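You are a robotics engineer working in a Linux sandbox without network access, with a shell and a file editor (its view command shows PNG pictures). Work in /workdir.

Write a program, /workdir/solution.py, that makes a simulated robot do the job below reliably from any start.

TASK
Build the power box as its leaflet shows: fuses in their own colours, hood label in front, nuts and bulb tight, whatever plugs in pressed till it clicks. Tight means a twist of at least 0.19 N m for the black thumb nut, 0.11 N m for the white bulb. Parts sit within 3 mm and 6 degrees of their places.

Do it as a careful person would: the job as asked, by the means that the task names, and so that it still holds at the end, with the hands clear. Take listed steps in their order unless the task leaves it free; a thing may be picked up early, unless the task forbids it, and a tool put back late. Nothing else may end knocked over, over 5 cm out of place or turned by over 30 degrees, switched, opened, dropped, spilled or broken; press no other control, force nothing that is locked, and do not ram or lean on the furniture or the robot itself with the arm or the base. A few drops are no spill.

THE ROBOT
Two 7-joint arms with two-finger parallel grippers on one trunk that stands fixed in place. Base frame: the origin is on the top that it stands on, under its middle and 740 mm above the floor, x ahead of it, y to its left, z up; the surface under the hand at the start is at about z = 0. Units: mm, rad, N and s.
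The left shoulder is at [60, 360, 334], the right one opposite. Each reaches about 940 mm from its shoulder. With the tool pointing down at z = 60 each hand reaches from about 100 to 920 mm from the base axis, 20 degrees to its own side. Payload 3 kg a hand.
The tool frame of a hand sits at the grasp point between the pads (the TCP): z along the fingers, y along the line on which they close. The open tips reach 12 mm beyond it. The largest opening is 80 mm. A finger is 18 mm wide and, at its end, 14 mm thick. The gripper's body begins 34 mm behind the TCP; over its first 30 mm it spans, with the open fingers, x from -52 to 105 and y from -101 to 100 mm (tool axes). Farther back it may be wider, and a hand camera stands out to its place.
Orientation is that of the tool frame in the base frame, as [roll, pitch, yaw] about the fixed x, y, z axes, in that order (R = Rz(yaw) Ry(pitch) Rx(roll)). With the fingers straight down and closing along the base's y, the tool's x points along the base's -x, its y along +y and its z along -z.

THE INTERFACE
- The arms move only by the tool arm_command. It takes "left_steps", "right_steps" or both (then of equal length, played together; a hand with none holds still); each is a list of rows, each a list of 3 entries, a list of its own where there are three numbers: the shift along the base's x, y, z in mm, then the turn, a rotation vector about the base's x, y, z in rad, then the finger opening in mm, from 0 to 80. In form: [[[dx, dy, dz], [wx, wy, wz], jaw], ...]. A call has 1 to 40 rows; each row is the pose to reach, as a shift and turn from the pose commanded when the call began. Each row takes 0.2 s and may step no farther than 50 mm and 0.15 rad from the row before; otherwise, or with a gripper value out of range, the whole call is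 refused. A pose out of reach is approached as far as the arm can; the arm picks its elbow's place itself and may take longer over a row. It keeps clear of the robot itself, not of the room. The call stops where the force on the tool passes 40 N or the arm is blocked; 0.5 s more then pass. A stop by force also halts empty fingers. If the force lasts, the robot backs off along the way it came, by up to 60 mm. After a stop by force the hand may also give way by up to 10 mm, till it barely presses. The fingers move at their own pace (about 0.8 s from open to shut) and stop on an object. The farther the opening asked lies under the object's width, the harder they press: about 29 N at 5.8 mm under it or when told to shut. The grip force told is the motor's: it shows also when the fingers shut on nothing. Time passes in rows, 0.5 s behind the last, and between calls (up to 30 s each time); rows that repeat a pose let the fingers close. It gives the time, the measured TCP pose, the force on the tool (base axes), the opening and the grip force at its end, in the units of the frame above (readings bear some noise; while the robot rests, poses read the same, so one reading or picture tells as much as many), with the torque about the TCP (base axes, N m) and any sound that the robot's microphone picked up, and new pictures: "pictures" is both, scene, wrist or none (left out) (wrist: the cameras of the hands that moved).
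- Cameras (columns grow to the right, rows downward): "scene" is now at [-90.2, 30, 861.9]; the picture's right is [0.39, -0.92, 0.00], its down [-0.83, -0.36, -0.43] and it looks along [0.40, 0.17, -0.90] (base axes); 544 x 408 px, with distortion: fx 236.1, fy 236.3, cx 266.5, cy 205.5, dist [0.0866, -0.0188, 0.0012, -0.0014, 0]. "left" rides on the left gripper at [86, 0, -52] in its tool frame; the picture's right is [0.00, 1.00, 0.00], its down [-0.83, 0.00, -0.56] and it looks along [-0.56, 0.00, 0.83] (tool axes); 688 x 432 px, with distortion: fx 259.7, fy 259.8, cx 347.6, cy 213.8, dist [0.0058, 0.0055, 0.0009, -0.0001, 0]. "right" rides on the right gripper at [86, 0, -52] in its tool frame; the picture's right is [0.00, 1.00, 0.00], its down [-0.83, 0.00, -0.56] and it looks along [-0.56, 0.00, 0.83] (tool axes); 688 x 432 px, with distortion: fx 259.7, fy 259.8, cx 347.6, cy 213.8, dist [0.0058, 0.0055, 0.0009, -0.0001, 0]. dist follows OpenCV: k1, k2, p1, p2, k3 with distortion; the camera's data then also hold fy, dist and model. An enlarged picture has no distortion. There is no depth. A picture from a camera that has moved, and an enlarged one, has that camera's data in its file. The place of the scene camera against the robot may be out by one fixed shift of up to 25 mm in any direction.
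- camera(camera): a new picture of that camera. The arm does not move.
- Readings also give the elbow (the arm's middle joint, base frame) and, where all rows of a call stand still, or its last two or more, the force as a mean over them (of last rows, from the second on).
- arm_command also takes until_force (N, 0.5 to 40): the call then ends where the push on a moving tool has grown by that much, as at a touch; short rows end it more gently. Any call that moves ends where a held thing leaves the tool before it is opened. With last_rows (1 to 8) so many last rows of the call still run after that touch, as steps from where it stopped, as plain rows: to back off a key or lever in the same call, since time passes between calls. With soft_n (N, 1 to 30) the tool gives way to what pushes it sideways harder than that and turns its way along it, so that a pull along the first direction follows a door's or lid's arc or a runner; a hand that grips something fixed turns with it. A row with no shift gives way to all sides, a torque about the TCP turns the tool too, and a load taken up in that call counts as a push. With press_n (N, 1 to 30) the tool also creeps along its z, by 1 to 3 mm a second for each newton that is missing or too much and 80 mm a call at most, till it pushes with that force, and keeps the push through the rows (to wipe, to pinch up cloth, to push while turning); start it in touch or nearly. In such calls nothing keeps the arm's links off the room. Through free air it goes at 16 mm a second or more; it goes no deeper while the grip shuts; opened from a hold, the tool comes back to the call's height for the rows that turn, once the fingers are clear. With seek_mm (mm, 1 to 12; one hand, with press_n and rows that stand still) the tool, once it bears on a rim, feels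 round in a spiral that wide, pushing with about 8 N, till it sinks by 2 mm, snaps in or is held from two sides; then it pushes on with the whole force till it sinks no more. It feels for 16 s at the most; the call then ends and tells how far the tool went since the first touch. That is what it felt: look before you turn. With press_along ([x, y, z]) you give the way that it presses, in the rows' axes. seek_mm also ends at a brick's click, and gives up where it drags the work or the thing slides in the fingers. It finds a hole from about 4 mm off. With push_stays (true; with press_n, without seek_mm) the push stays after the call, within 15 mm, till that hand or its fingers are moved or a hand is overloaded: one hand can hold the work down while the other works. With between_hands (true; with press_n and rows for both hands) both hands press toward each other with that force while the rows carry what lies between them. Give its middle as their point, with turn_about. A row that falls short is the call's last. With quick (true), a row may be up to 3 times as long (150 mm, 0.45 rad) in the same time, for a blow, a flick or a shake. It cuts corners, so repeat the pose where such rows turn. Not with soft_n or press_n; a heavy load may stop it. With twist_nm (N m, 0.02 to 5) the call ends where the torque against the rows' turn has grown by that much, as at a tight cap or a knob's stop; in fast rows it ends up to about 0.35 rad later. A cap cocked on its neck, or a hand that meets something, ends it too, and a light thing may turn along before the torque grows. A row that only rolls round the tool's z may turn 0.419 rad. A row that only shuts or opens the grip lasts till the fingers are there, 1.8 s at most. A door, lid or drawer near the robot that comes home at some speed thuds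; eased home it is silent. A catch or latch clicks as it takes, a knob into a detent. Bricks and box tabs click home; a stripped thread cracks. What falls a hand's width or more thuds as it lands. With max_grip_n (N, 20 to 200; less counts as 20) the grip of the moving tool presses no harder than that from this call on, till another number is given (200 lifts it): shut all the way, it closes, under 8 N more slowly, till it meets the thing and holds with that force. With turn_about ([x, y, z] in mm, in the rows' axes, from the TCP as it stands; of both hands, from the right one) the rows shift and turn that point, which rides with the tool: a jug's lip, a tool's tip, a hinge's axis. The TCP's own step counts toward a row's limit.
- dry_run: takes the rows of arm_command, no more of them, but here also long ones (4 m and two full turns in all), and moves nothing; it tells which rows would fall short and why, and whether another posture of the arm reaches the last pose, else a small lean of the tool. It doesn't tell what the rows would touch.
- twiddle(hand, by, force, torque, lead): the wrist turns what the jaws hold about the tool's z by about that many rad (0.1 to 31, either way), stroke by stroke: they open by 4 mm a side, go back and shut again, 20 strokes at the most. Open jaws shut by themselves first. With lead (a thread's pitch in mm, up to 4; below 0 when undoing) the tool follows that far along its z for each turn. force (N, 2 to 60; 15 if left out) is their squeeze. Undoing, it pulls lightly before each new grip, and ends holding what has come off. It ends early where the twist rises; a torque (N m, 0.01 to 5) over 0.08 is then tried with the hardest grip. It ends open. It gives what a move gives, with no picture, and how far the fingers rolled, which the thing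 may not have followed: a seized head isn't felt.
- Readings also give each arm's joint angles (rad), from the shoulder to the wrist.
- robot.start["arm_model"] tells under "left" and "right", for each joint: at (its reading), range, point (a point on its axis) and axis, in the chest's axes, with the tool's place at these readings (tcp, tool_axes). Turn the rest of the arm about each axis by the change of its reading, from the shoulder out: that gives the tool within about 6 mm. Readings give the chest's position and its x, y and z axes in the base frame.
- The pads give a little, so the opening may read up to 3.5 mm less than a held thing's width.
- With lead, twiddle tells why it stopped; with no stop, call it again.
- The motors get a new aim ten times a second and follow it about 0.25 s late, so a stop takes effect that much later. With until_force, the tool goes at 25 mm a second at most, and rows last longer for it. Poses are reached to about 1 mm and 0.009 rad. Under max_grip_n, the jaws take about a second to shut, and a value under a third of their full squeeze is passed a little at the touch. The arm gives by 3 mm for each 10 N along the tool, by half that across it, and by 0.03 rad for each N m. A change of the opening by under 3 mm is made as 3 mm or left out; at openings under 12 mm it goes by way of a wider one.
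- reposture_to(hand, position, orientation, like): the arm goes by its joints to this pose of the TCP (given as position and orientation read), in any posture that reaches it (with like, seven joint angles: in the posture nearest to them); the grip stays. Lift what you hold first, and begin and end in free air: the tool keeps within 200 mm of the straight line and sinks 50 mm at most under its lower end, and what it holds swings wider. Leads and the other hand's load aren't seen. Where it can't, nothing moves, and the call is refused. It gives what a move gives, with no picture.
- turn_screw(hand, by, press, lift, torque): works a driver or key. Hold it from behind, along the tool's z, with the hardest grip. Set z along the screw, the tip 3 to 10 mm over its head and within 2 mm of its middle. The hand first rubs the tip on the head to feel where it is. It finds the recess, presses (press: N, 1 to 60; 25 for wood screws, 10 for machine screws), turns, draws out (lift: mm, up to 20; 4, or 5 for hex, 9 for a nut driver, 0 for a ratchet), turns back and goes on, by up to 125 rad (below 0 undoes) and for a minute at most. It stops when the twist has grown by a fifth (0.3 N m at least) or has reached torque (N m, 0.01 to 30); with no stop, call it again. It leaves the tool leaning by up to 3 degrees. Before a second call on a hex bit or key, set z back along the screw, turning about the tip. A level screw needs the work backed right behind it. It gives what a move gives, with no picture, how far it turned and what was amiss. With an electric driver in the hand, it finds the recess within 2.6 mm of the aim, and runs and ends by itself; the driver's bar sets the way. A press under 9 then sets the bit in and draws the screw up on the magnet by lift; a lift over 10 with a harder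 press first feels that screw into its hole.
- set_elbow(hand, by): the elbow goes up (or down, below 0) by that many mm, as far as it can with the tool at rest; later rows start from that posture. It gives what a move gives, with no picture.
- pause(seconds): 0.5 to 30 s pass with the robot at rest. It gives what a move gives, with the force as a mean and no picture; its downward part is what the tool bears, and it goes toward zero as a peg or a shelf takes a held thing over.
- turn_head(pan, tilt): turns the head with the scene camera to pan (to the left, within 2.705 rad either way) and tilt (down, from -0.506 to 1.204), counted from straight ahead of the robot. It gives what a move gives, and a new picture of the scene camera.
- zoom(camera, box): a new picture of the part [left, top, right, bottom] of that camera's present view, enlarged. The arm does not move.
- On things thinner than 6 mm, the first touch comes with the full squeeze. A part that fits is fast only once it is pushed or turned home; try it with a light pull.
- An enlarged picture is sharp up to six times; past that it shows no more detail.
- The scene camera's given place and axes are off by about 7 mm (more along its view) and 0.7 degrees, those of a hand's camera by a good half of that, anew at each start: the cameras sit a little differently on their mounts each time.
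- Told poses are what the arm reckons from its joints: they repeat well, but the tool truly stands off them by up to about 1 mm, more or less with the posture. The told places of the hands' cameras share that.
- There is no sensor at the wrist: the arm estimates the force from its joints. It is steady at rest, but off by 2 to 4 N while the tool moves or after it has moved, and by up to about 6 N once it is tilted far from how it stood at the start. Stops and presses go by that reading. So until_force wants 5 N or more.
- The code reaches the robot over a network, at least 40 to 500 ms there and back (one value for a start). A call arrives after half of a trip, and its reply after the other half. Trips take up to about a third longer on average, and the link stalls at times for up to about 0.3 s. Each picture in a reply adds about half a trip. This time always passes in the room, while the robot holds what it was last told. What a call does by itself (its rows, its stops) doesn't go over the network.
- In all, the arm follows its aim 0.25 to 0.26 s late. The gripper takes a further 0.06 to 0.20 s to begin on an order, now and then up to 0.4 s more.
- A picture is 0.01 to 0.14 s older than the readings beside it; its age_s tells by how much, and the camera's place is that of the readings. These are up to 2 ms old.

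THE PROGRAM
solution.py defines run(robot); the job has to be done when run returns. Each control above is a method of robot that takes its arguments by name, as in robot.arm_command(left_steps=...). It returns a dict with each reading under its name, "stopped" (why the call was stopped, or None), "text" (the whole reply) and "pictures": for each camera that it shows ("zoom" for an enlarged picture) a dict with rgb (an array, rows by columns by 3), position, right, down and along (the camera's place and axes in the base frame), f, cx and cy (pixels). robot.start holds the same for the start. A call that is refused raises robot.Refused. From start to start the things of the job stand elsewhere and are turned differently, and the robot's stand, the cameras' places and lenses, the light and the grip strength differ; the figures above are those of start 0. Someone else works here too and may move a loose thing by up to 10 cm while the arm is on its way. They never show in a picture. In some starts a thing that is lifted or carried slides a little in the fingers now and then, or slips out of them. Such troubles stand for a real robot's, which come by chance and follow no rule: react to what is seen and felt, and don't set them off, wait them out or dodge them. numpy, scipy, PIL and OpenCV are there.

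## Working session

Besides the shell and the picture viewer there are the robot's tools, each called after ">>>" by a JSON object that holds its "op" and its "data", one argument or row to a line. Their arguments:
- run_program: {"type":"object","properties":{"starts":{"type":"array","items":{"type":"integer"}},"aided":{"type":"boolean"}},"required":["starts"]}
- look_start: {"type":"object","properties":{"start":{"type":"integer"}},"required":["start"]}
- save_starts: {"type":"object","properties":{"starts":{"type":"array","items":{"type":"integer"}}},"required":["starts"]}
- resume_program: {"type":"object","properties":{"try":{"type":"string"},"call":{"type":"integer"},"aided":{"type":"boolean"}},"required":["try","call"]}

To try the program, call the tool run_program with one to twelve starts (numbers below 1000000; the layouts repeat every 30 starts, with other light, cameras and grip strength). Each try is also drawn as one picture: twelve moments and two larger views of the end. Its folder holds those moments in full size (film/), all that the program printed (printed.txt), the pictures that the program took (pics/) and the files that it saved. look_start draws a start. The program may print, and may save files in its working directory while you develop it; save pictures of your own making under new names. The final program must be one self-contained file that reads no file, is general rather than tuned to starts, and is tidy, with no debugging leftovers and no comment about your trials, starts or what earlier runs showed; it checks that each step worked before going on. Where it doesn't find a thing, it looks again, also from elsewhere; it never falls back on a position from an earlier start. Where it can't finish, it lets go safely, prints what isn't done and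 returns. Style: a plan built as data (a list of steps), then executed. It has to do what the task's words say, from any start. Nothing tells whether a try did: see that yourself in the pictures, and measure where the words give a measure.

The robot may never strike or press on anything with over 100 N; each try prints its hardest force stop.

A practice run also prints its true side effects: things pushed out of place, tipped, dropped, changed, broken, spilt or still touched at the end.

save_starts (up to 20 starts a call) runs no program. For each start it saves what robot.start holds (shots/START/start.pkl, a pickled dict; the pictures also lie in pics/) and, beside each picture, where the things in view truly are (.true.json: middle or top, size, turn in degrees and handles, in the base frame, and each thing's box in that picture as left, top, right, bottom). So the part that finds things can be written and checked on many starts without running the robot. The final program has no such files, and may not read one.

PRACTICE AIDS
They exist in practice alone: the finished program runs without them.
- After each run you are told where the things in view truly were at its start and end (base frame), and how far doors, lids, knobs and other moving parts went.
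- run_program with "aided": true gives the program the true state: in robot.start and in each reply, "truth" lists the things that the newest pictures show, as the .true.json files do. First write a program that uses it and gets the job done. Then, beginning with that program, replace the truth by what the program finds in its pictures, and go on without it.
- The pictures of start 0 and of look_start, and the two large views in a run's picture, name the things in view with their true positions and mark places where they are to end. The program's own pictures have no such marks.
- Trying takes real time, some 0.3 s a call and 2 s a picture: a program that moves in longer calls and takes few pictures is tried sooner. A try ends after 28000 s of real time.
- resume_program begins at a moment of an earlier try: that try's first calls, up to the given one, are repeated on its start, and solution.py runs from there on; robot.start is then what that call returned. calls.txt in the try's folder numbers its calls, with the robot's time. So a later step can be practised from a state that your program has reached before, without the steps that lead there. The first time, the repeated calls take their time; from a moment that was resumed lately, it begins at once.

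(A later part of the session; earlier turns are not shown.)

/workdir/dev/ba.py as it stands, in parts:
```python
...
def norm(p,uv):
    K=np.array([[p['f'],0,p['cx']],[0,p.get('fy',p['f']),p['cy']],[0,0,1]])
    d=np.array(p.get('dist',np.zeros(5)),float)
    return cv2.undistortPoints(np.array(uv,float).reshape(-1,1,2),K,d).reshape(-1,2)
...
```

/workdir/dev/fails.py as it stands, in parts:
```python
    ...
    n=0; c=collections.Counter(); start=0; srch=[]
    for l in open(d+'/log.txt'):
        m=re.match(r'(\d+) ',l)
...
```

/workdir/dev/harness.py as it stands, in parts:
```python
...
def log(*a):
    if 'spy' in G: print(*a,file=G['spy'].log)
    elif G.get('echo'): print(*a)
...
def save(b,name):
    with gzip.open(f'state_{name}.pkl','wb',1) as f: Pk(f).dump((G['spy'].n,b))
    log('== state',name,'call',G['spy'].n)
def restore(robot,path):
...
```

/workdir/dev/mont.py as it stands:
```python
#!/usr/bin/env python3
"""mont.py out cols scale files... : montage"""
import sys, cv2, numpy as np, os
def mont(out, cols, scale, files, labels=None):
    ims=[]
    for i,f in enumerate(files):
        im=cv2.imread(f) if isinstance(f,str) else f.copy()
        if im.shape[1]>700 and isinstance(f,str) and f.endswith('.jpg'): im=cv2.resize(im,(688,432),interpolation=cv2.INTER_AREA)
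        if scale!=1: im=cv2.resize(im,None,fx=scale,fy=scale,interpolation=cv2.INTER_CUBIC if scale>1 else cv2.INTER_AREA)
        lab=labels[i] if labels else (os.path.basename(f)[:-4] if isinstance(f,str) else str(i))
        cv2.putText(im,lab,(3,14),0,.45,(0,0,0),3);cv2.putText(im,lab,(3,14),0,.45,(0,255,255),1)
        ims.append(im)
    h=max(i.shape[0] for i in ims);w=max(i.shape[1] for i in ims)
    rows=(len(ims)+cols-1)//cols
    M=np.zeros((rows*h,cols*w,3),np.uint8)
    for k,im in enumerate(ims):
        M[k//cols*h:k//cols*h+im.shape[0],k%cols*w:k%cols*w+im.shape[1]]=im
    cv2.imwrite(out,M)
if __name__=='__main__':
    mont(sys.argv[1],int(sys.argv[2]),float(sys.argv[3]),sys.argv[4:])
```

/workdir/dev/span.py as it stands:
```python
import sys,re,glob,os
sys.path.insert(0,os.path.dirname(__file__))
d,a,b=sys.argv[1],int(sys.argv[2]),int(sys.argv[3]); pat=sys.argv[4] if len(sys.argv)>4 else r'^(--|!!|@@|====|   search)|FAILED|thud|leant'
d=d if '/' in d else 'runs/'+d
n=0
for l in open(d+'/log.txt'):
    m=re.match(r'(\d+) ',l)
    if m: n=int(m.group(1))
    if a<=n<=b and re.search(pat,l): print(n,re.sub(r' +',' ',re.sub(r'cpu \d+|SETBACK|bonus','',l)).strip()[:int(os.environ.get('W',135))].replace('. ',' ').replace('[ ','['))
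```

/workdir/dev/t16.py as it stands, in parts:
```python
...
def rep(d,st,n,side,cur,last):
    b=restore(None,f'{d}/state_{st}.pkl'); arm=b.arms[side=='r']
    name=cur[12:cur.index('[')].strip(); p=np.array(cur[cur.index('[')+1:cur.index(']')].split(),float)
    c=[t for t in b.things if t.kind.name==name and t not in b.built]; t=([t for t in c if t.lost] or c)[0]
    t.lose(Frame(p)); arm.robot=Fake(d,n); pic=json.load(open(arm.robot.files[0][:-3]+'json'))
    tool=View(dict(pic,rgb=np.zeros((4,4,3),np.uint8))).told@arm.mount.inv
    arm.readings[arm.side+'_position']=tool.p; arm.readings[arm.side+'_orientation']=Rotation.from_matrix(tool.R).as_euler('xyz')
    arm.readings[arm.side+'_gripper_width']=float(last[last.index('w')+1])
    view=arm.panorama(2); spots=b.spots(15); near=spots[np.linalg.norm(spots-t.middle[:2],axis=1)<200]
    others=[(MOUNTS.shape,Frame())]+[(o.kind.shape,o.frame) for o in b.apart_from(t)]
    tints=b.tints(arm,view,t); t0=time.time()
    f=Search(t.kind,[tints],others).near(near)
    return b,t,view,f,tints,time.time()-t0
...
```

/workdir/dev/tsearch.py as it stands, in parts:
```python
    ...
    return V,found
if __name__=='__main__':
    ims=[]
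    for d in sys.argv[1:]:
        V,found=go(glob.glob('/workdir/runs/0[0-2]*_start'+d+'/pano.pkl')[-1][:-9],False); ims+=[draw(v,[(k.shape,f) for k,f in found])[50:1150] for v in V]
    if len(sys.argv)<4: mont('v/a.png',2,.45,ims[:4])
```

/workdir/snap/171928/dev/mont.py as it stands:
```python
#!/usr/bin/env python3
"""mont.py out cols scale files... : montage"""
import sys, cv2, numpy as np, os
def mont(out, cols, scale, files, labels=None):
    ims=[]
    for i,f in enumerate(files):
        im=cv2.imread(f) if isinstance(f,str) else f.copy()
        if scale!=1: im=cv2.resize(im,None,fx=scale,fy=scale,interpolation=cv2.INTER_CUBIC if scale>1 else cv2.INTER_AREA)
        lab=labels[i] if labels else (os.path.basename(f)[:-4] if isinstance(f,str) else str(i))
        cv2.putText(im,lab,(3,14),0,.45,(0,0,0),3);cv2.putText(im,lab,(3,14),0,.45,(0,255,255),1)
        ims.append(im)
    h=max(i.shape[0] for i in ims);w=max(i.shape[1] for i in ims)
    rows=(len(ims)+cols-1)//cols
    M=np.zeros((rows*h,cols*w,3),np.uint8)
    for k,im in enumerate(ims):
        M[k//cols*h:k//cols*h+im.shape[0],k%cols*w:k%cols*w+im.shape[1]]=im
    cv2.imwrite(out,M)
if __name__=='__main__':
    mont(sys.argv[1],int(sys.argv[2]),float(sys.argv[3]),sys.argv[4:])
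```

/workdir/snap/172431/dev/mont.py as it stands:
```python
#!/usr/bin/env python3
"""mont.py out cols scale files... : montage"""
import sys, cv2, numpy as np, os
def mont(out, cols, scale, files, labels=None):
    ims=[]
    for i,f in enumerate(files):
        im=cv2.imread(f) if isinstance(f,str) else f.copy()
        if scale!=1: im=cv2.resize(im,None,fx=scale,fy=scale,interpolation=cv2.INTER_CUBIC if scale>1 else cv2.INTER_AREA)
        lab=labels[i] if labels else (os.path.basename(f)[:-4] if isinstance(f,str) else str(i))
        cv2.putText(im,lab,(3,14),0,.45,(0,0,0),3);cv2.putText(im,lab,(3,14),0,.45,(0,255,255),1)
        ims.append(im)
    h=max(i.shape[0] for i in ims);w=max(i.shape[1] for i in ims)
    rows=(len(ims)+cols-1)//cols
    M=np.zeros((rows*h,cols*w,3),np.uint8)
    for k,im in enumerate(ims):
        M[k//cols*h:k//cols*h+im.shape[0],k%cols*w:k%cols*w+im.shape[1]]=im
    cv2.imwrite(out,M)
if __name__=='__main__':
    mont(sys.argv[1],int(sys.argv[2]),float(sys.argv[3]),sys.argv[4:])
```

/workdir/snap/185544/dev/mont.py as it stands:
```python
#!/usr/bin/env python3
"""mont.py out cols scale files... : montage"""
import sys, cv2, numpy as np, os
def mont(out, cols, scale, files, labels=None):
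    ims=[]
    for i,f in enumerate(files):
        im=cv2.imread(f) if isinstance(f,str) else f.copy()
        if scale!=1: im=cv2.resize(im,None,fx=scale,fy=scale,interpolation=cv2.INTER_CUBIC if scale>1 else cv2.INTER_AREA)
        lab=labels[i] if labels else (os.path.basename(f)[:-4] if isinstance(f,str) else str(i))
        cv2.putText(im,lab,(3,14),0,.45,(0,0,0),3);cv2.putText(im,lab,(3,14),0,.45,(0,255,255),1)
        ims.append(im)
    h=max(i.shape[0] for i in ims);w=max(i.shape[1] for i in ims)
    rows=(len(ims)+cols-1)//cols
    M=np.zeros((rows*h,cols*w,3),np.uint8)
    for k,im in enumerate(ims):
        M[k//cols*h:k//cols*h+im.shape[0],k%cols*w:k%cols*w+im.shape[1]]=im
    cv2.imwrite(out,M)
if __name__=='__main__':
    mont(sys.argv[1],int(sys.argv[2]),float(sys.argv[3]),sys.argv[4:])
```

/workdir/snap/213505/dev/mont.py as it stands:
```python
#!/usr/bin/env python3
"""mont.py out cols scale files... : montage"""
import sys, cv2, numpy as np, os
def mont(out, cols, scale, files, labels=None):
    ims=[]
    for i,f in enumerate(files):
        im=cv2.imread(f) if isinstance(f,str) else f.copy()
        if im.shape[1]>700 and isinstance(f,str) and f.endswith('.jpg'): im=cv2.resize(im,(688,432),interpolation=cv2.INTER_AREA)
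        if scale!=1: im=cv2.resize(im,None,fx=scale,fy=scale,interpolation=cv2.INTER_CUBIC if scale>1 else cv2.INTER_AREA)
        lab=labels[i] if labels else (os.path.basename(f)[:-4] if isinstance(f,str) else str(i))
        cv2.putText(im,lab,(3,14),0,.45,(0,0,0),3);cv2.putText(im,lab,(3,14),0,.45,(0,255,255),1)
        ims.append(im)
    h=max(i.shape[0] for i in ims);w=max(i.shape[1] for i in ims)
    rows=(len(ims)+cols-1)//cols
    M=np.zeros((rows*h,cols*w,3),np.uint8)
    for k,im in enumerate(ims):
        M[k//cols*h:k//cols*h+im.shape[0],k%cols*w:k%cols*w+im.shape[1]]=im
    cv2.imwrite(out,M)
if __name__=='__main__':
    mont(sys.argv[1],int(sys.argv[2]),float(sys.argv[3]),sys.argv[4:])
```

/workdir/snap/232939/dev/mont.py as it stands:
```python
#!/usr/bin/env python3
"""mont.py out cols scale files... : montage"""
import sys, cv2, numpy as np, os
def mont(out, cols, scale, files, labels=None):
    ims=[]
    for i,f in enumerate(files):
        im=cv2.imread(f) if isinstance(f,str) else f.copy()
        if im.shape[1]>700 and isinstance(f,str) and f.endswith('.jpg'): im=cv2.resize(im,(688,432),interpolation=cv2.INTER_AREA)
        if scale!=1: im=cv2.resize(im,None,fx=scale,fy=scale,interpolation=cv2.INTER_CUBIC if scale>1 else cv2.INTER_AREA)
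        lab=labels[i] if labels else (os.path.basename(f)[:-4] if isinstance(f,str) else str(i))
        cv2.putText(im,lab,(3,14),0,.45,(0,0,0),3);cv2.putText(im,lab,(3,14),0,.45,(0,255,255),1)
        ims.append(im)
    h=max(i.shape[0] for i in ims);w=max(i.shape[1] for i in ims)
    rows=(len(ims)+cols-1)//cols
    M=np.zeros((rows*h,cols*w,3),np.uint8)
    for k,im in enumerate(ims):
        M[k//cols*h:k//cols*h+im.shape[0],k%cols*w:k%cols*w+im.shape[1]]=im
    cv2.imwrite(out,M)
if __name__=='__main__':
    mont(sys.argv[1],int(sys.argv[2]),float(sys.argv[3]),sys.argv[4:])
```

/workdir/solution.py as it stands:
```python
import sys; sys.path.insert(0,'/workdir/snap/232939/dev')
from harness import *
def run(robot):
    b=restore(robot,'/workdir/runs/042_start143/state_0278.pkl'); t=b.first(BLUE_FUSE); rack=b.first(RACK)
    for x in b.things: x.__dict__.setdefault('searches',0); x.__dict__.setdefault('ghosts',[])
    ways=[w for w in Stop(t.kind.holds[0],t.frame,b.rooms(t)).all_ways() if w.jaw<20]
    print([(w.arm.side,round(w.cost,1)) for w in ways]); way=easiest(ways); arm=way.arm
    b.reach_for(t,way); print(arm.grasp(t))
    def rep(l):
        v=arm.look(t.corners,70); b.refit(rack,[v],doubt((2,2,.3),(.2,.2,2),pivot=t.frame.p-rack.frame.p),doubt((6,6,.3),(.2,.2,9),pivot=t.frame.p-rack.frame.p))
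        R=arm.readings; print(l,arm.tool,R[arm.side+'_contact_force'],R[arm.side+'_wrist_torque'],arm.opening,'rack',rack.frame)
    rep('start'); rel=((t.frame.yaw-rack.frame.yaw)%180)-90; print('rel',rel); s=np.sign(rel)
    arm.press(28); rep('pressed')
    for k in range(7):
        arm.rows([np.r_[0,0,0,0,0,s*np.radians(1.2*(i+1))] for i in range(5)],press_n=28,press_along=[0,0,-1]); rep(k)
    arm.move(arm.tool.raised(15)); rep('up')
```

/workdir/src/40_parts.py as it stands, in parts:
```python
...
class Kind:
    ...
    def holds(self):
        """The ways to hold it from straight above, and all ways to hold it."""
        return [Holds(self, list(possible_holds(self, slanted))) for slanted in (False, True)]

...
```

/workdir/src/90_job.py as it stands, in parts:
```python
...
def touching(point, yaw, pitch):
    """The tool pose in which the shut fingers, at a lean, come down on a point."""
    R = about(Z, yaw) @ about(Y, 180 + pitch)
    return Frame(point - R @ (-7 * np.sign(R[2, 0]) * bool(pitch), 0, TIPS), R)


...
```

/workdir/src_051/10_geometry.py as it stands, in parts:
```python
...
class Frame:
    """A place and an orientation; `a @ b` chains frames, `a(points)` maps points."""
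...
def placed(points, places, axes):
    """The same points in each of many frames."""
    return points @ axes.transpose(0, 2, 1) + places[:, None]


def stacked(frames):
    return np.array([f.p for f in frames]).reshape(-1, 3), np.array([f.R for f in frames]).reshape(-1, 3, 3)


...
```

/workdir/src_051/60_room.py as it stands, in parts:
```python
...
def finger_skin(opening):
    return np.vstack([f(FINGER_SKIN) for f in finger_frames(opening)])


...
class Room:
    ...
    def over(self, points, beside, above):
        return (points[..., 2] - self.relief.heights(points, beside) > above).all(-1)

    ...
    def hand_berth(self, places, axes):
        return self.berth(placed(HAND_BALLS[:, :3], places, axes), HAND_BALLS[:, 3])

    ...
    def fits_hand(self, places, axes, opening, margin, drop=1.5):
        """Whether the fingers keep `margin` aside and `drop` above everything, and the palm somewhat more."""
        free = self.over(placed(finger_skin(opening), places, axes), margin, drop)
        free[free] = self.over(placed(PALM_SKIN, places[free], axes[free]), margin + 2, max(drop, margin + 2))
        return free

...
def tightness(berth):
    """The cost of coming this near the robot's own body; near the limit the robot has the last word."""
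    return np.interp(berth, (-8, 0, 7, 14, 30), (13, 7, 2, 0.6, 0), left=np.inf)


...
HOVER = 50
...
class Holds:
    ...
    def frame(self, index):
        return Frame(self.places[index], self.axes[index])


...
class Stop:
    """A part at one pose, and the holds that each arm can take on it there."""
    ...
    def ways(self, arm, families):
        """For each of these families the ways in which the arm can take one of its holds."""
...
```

```bash
cd /workdir; sed -n 300,390p src/60_room.py; cat > dev/t17.py <<'E'
"""why is a thing out of reach: t17.py run:call ..."""
from harness import *
import re
def state(d,n):
    d='/workdir/runs/'+d; st=None; m=0; out=None
    for l in open(d+'/log.txt'):
        w=l.split()
        if w and w[0].isdigit(): m=int(w[0])
        if l.startswith('== state'): st=w[2]
        if l.startswith(('-- free','-- take')) and m>=n: out=l; break
    b=restore(None,f'{d}/state_{st}.pkl'); name=out[8:out.index('[')].strip()
    p,e=[np.array(x.split(),float) for x in re.findall(r'\[([^\]]*)\]',out)[:2]]
    c=[t for t in b.things if t.kind.name==name and t not in b.built]; t=([t for t in c if t.lost] or sorted(c,key=lambda t:np.linalg.norm(t.frame.p-p)))[0]
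    t.put(Frame(p,Rotation.from_euler('ZYX',e,degrees=True).as_matrix()))
    return b,t
if __name__=='__main__':
  for a in sys.argv[1:]:
    d,n=a.split(':'); b,t=state(d,int(n)); print(a,t.kind.name,t.frame,'top',np.round(t.top))
    leans=list(itertools.product(range(0,360,15),(0,20,-20,40,-40,55,-55)))
    tools=[touching(t.top,*l) for l in leans]; P,A=stacked(tools)
    for arm in b.arms:
        room=b.room(arm,t); f=room.over(placed(finger_skin(0),P,A),1.5,1.5); h=room.fits_hand(P,A,0,1.5); r=np.isfinite(tightness(room.hand_berth(P,A)))
        w=b.ways(arm,tools,0,0,t,HOVER); w0=b.ways(arm,tools,0,0,t,0)
        print('  ',arm.side,'fingers',f.sum(),'hand',h.sum(),'rods',r.sum(),'both',(h&r).sum(),'ways',len(w),sorted({leans[i][1] for i in w}),'norise',len(w0),'holds',np.isfinite(Stop(t.kind.holds[1],t.frame,{arm:room}).costs[arm]).sum())
E
cd dev; python t17.py 054_start206:783 054_start208:830 054_start209:350 054_start212:998 054_start213:830 054_start213:1000 054_start213:1420 054_start214:227
```

```text
    def ways(self, arm, families):
        """For each of these families the ways in which the arm can take one of its holds."""
        solved, new = self.solved[arm], [f for f in families if f not in self.solved[arm]]
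        costs = np.where(np.isin(self.holds.family, new), self.costs[arm], np.inf)
        solved.update({f: [] for f in new})
        for i, way in ways_to(arm, self.rooms[arm], self.places, self.axes, self.holds.jaw, costs, self.rise, self.load).items():
            solved[self.holds.family[i]].append(way)
        return [solved[f] for f in families]

    def all_ways(self):
        return [way for arm in self.rooms for ways in self.ways(arm, range(len(self.holds.price))) for way in ways]


def stops(kind, frame, rooms, rise=HOVER):
    """The stops at a pose by level, made when first needed: 0 with the holds from above, 1 with all holds."""
    return cache(lambda level: Stop(kind.holds[level], frame, rooms, rise))


@dataclass
class Transfer:
    cost: float = np.inf
    take: Way = None
    leave: Way = None


def best_transfer(starts, ends, bound=np.inf):
    """The cheapest transfer between the stops at two poses, if it costs less than the bound."""
    best = Transfer()
    for level in (0, 1):
        if level and min(best.cost, bound) < 4:
            break
        start, end = starts(level), ends(level)
        for arm in start.rooms:
            floor = start.holds.price + start.family_costs(arm) + end.family_costs(arm)
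            order = np.argsort(floor)[:np.isfinite(floor).sum()]
            for families in np.split(order, range(24, len(order), 24)):
                if len(families) == 0 or floor[families[0]] > min(best.cost, bound) - 0.5:
                    break
                for f, takes, leaves in zip(families, start.ways(arm, families), end.ways(arm, families)):
                    for take, leave in itertools.product(takes, leaves):
                        cost = start.holds.price[f] + take.effort + leave.cost + 0.1 * np.abs(take.q - leave.q).max()
                        if cost < min(best.cost, bound):
                            best = Transfer(cost, take, leave)
    return best


def hands_clear(tools, jaws):
    """Whether two hands clear each other, holding or just opened, and as either one draws back."""
    for (first, second), (jaw, other) in zip(itertools.permutations(tools), itertools.permutations(jaws)):
        relative = first.inv @ second
        points = relative(np.vstack([finger_skin(other), finger_skin(other - JAW_ROOM), PALM_SKIN]))
        for shift in (0, *(back * way for back in (12, 30, 60) for way in (Z, -relative.R[:, 2]))):
            fingers = (FINGER.gaps(f.inv(points + shift)).min() for f in finger_frames(jaw) + finger_frames(jaw - JAW_ROOM))
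            if any(gap < 2.5 for gap in fingers) or PALM.gaps(points + shift).min() < 8:
                return False
    return True


def exchanges(holds, costs, end, taker):
    """Yields, the cheaper ones first, pairs of holds by which a part can be handed to an arm that leaves it at a stop.

    Each comes as its cost, the indices of the giver's and the taker's hold, and the taker's way to the stop."""
    onward = (end.holds.price + end.family_costs(taker))[end.holds.family]
    first, second = np.flatnonzero(np.isfinite(costs)), np.flatnonzero(np.isfinite(onward))
    facing = holds.axes[first, :, 2] @ end.holds.axes[second, :, 2].T
    floor = np.where(facing < -0.17, costs[first, None] + onward[second] + 2 * (1 + facing), np.inf).ravel()
    variety = np.random.default_rng(len(taker.failures)).uniform(0, 3, floor.shape)
    for k in np.argsort(floor + variety)[:min(500, np.isfinite(floor).sum())]:
        i, j = first[k // len(second)], second[k % len(second)]
        if hands_clear((holds.frame(i), end.holds.frame(j)), (holds.jaw[i], end.holds.jaw[j])):
            leave = easiest(*end.ways(taker, [end.holds.family[j]]))
            if leave:
                yield HAND_OVER + end.holds.price[end.holds.family[j]] + leave.cost, i, j, leave


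def best_exchange(start, end):
    """A cheap transfer between two stops in which the part changes hands."""
    best, holds = Transfer(), start.holds
    for giver, taker in itertools.permutations(start.rooms):
        for cost, i, _, leave in itertools.islice(exchanges(holds, holds.price[holds.family] + start.costs[giver], end, taker), 12):
            take = easiest(*start.ways(giver, [holds.family[i]]))
            if take and cost + holds.price[holds.family[i]] + take.effort < best.cost:
                best = Transfer(cost + holds.price[holds.family[i]] + take.effort, take, leave)
    return best
054_start206:783 charger board [129.2 269.5   1. ] [-15.5  84.   -0. ] top [157. 262.  12.]
   left fingers 168 hand 7 rods 29 both 0 ways 0 [] norise 0 holds 0
   right fingers 168 hand 7 rods 29 both 0 ways 0 [] norise 0 holds 0
054_start208:830 thumb nut [58.6 76.2 13.5] [  5.3   2.2 -46.6] top [58. 82. 33.]
   left fingers 112 hand 0 rods 75 both 0 ways 0 [] norise 0 holds 0
   right fingers 112 hand 0 rods 71 both 0 ways 0 [] norise 0 holds 0
054_start209:350 cell [463.8 264.   16. ] [78.1  0.  90. ] top [497. 257.  32.]
   left fingers 0 hand 0 rods 168 both 0 ways 0 [] norise 0 holds 0
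   right fingers 0 hand 0 rods 168 both 0 ways 0 [] norise 0 holds 0
054_start212:998 charger board [319.1 516.4   1. ] [-111.1   84.    -0.1] top [309. 489.  12.]
   left fingers 6 hand 0 rods 162 both 0 ways 0 [] norise 0 holds 0
   right fingers 6 hand 0 rods 162 both 0 ways 0 [] norise 0 holds 0
054_start213:830 relay [158.4 305.3  21.2] [119.    8.2  54.3] top [171. 314.  57.]
   left fingers 160 hand 73 rods 12 both 0 ways 0 [] norise 0 holds 0
   right fingers 160 hand 73 rods 12 both 0 ways 0 [] norise 0 holds 0
054_start213:1000 contact plate [191.8 377.8  54.2] [-89.5 -22.5  37.2] top [186. 380. 110.]
   left fingers 168 hand 156 rods 31 both 28 ways 9 [-55, 55] norise 9 holds 0
   right fingers 168 hand 156 rods 28 both 25 ways 12 [-40, -20, 40, 55] norise 12 holds 0
054_start213:1420 thumb nut [186.3 287.5  42.3] [-176.2   -4.1  128.7] top [186. 293.  50.]
   left fingers 4 hand 1 rods 35 both 0 ways 0 [] norise 0 holds 0
   right fingers 4 hand 1 rods 35 both 0 ways 0 [] norise 0 holds 0
054_start214:227 cell [227.9 425.5  68.6] [ -9.5  -4.4 158.7] top [228. 413.  75.]
   left fingers 152 hand 65 rods 74 both 15 ways 0 [] norise 0 holds 0
   right fingers 152 hand 65 rods 72 both 14 ways 2 [-20, 20] norise 2 holds 0
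```

```bash
cd /workdir; W=100 python dev/span.py 054_start211 160 290 '^(   search|-- (take|free))' 2>/dev/null | head -22 | cut -c1-100; echo; W=100 python dev/span.py 054_start210 591 790 '^(   search|-- (take|free)|!!)' 2>/dev/null | grep -v otherwise | head -22; echo;  W=90 python dev/span.py 054_start206 1377 1560 '^(   search|-- (take|free|reloc)|!!)' 2>/dev/null | head -24
```

```text
165 search cell 0.52 s0.47 b0.00 [240.8 -37.9 49.6] [-160.3 -0.6 -90 ]
165 -- free cell [240.8 -37.9 49.6] [-160.3 41.1 -90 ]
178 search cell 0.36 s0.42 b0.00 [281.9 -97.8 49.2] [-133.1 0.4 90 ]
181 search cell 0.55 s0.50 b-0.08 [246.5 -54.3 86.9] [19 -0.8 141.1]
181 -- free cell [246.5 -54.3 86.9] [166.5 24 -148.4]
185 search cell 0.58 s0.59 b-0.06 [241.6 -57.8 88.3] [172.5 24 -150.4]
190 search cell 0.57 s0.57 b-0.06 [240.8 -59.1 87.8] [169.1 26.4 -153 ]
190 -- free cell [240.8 -59.1 87.8] [168.1 26.8 -153.4]
193 search cell 0.63 s0.36 b-0.19 [257.3 -106.2 42.3] [-179.3 0.3 89.3]
193 -- take cell [257.3 -106.2 42.3] [-179.4 7.5 89.3] left cost 1.1 jaw 38 [257.2 -97.2 46.4] [-89.
197 search cell 0.59 s0.62 b-0.08 [262.9 -124.3 97.7] [-173.5 -1.2 144.6]
197 -- take cell [262.9 -124.3 97.7] [-168.8 2.1 144.7] right cost 0.8 jaw 38 [260.2 -105.4 70.8] [-
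209 search cell 0.60 s0.64 b-0.08 [264.1 -105.6 92.4] [-168.1 -1.6 157.8]
209 -- take cell [264.1 -105.6 92.4] [-167 -1.2 157.8] right cost 0.9 jaw 38 [261.9 -97.9 73 ] [-86.
213 search cell 0.54 s0.39 b0.00 [261.1 -92.3 101.7] [-96.7 0 -180 ]
213 -- take cell [261.1 -92.3 101.7] [-167.2 0 180 ] right cost 0.6 jaw 38 [261.1 -92.3 80.7] [-92.2
217 search cell 0.70 s0.55 b-0.16 [261.4 -99.4 108.6] [-139.9 4 175.3]
224 search cell 0.55 s0.51 b0.00 [265.9 -99.3 49.5] [25.4 0 -90 ]
224 -- take cell [265.9 -99.3 49.5] [-154.6 -35.3 90 ] right cost 4.8 jaw 38 [263.6 -94.5 51 ] [115.
229 search cell 0.75 s0.53 b-0.08 [263.7 -98.1 40.6] [-148.9 -32.8 71.2]
229 -- free cell [263.7 -98.1 40.6] [-148.3 -34.4 70.8]
242 search cell 0.61 s0.36 b0.00 [256.6 -109.1 48.9] [-173.9 0 90 ]

593 !! the relay slipped out of the fingers
599 search relay 0.63 s0.35 b0.00 [216.5 78.4 14.6] [-113.4 0.6 -1.1]
599 -- free relay [216.5 78.4 14.6] [-113.4 0.6 -1.1]
614 search relay 0.55 s0.52 b-0.08 [228.7 85.6 24.8] [-91.9 30.4 20.9]
614 -- take relay [228.7 85.6 24.8] [-91.9 30.4 20.9] right cost 5.3 jaw 34 [216.8 70.9 50.6] [88.1 -30
619 search relay 0.61 s0.49 b-0.08 [239.1 78.9 65.3] [-105.4 2.3 107.8]
619 -- take relay [239.1 78.9 65.3] [-105.4 2.3 107.8] right cost 3.0 jaw 34 [214 85.8 65.1] [-15.5 -2
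623 search relay 0.62 s0.41 b0.00 [218.9 78.4 14.3] [112.6 -0.4 1.7]
623 -- take relay [218.9 78.4 14.3] [-67.4 0.4 -1.7] right cost 0.3 jaw 34 [219.9 78.6 46.3] [-67.4 0.4 
626 search relay 0.45 s0.31 b0.00 [232.8 81.2 28.9] [-92.8 0 90 ]
626 -- free relay [232.8 81.2 28.9] [-92.8 0 90 ]
630 search relay 0.56 s0.37 b-0.24 [232.3 85.5 21.2] [-94.3 1.2 89.3]
633 !! the arm didn't get where it was sent
633 -- free relay [232.3 85.5 21.2] [-94.3 1.2 89.3]
633 !! the relay is out of reach
639 search relay 0.71 s0.43 b-0.20 [196.9 99.9 28.5] [53.3 0 90 ]
639 -- free relay [196.9 99.9 28.5] [53.3 0 90 ]
639 !! the relay is out of reach
648 search relay 0.63 s0.36 b-0.08 [240.6 67.3 45.1] [-111.5 2.2 96 ]
648 -- take relay [240.6 67.3 45.1] [-111.5 2.2 96 ] left cost 3.3 jaw 34 [221 74.9 47.8] [160.8 -46.5
666 search relay 0.71 s0.55 b-0.06 [238.8 67 46.4] [-112.8 -0.3 96.2]
666 !! there is too little room at the relay

1379 !! the bulb slipped out of the fingers
1382 search bulb 0.19 s0.00 b-0.17 [182.3 56.1 6 ] [-84.6 0 0 ]
1382 -- relocate bulb [185.2 55.9 126.4] [62.3 0.1 0.5]
1387 search bulb 0.14 s0.28 b0.08 [-61.6 126 0.3] [163.4 0 -1.5]
1393 search bulb 0.23 s0.47 b0.00 [-110.7 2.5 108.2] [53.1 -0.1 68 ]
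1399 search bulb 0.58 s0.73 b-0.03 [542.6 106.9 6.2] [-92.4 0.3 68 ]
1399 -- take bulb [542.6 106.9 6.2] [-92.4 0.3 68 ] left cost 0.1 jaw 51 [501.8 108.5 24.4] [1
1406 search bulb 0.61 s0.73 b-0.17 [540.6 96.3 14 ] [-108 -0.8 80.8]
1406 !! the bulb lies otherwise than was thought
1406 -- take bulb [540.6 96.3 14 ] [-107.5 -3.9 80.8] right cost 0.2 jaw 51 [499.1 109.9 22.8]
1419 search bulb 0.61 s0.82 b-0.16 [540.1 98.9 14.2] [-107.8 -3.9 81.1]
1422 !! the bulb doesn't show as it should
1422 -- relocate bulb [540.1 98.9 14.2] [-107.8 -4 81.1]
1426 search bulb 0.60 s0.68 b-0.13 [543.1 124.7 6.2] [-69.8 0.9 68 ]
1426 -- take bulb [543.1 124.7 6.2] [-69.8 0.9 68 ] right cost 0.3 jaw 51 [504.4 110.1 24.2] [
1434 search bulb 0.41 s0.55 b-0.22 [537 139.3 6.2] [-47 2.1 68 ]
1434 !! the bulb isn't where it was
1434 -- relocate bulb [543.1 124.7 6.2] [-69.8 0.9 68 ]
1437 search bulb 0.64 s0.66 b-0.13 [466.4 106.9 6.2] [97.1 0.1 68 ]
1437 -- take bulb [466.4 106.9 6.2] [97.1 0.1 68 ] left cost 0.3 jaw 51 [506.5 111.9 24.5] [-1
1451 search bulb 0.58 s0.71 b-0.16 [542.7 108.8 6.2] [-90 0 68.]
1451 !! the bulb lies otherwise than was thought
1451 -- take bulb [542.7 108.8 6.2] [97.2 17.2 -66.9] left cost 0.1 jaw 51 [501.8 108.8 24.4] 
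1455 search bulb 0.65 s0.75 b-0.17 [539 98.9 6.2] [-105 -0.3 68 ]
```

```bash
cd /workdir; f(){ ls runs/054_start$1/s*_search* | awk -F/ -v a=$2 '{n=substr($NF,2,4)+0; if(n>=a){print; exit}}'; }; rm dev/v/a.png; python dev/mont.py dev/v/a.png 4 0.5 $(f 211 185) $(f 211 197) $(f 211 209) $(f 211 229) $(f 210 614) $(f 210 619) $(f 210 626) $(f 210 666) $(f 206 1406) $(f 206 1419) $(f 206 1434) $(f 206 1455)
```

```text
(no output)
```

View /workdir/dev/v/a.png

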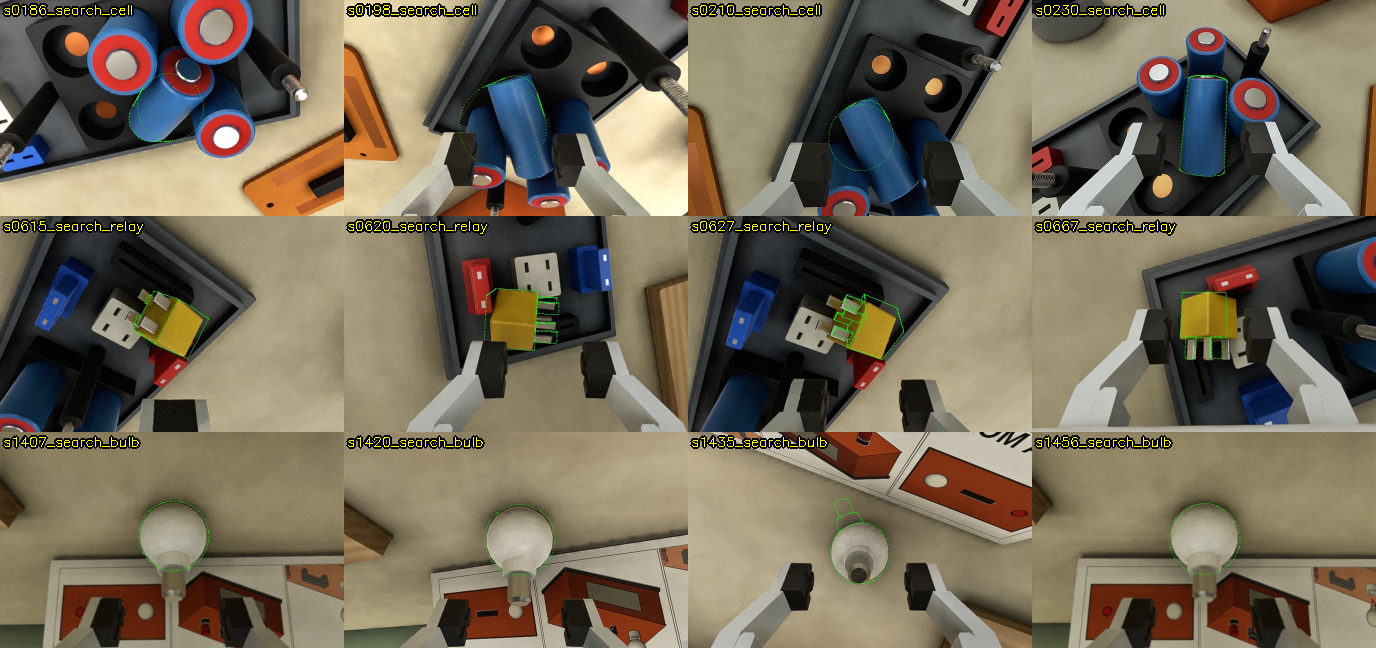

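```bash
cd /workdir; ls; ls src; wc -l src/*; cat dev/build.sh
```

```text
dev
pics
runs
shots
snap
solution.py
src
src_051
start0
10_geometry.py
20_view.py
30_kinematics.py
40_parts.py
50_search.py
60_room.py
70_arm.py
80_bench.py
85_lookout.py
90_job.py
   252 src/10_geometry.py
   185 src/20_view.py
    94 src/30_kinematics.py
   235 src/40_parts.py
   288 src/50_search.py
   384 src/60_room.py
   270 src/70_arm.py
   146 src/80_bench.py
   171 src/85_lookout.py
   538 src/90_job.py
  2563 total
#!/bin/bash
cat /workdir/src/*.py > /workdir/solution.py && python -m pyflakes /workdir/solution.py 2>/dev/null; python -c "import ast;ast.parse(open('/workdir/solution.py').read())" && wc /workdir/solution.py
```

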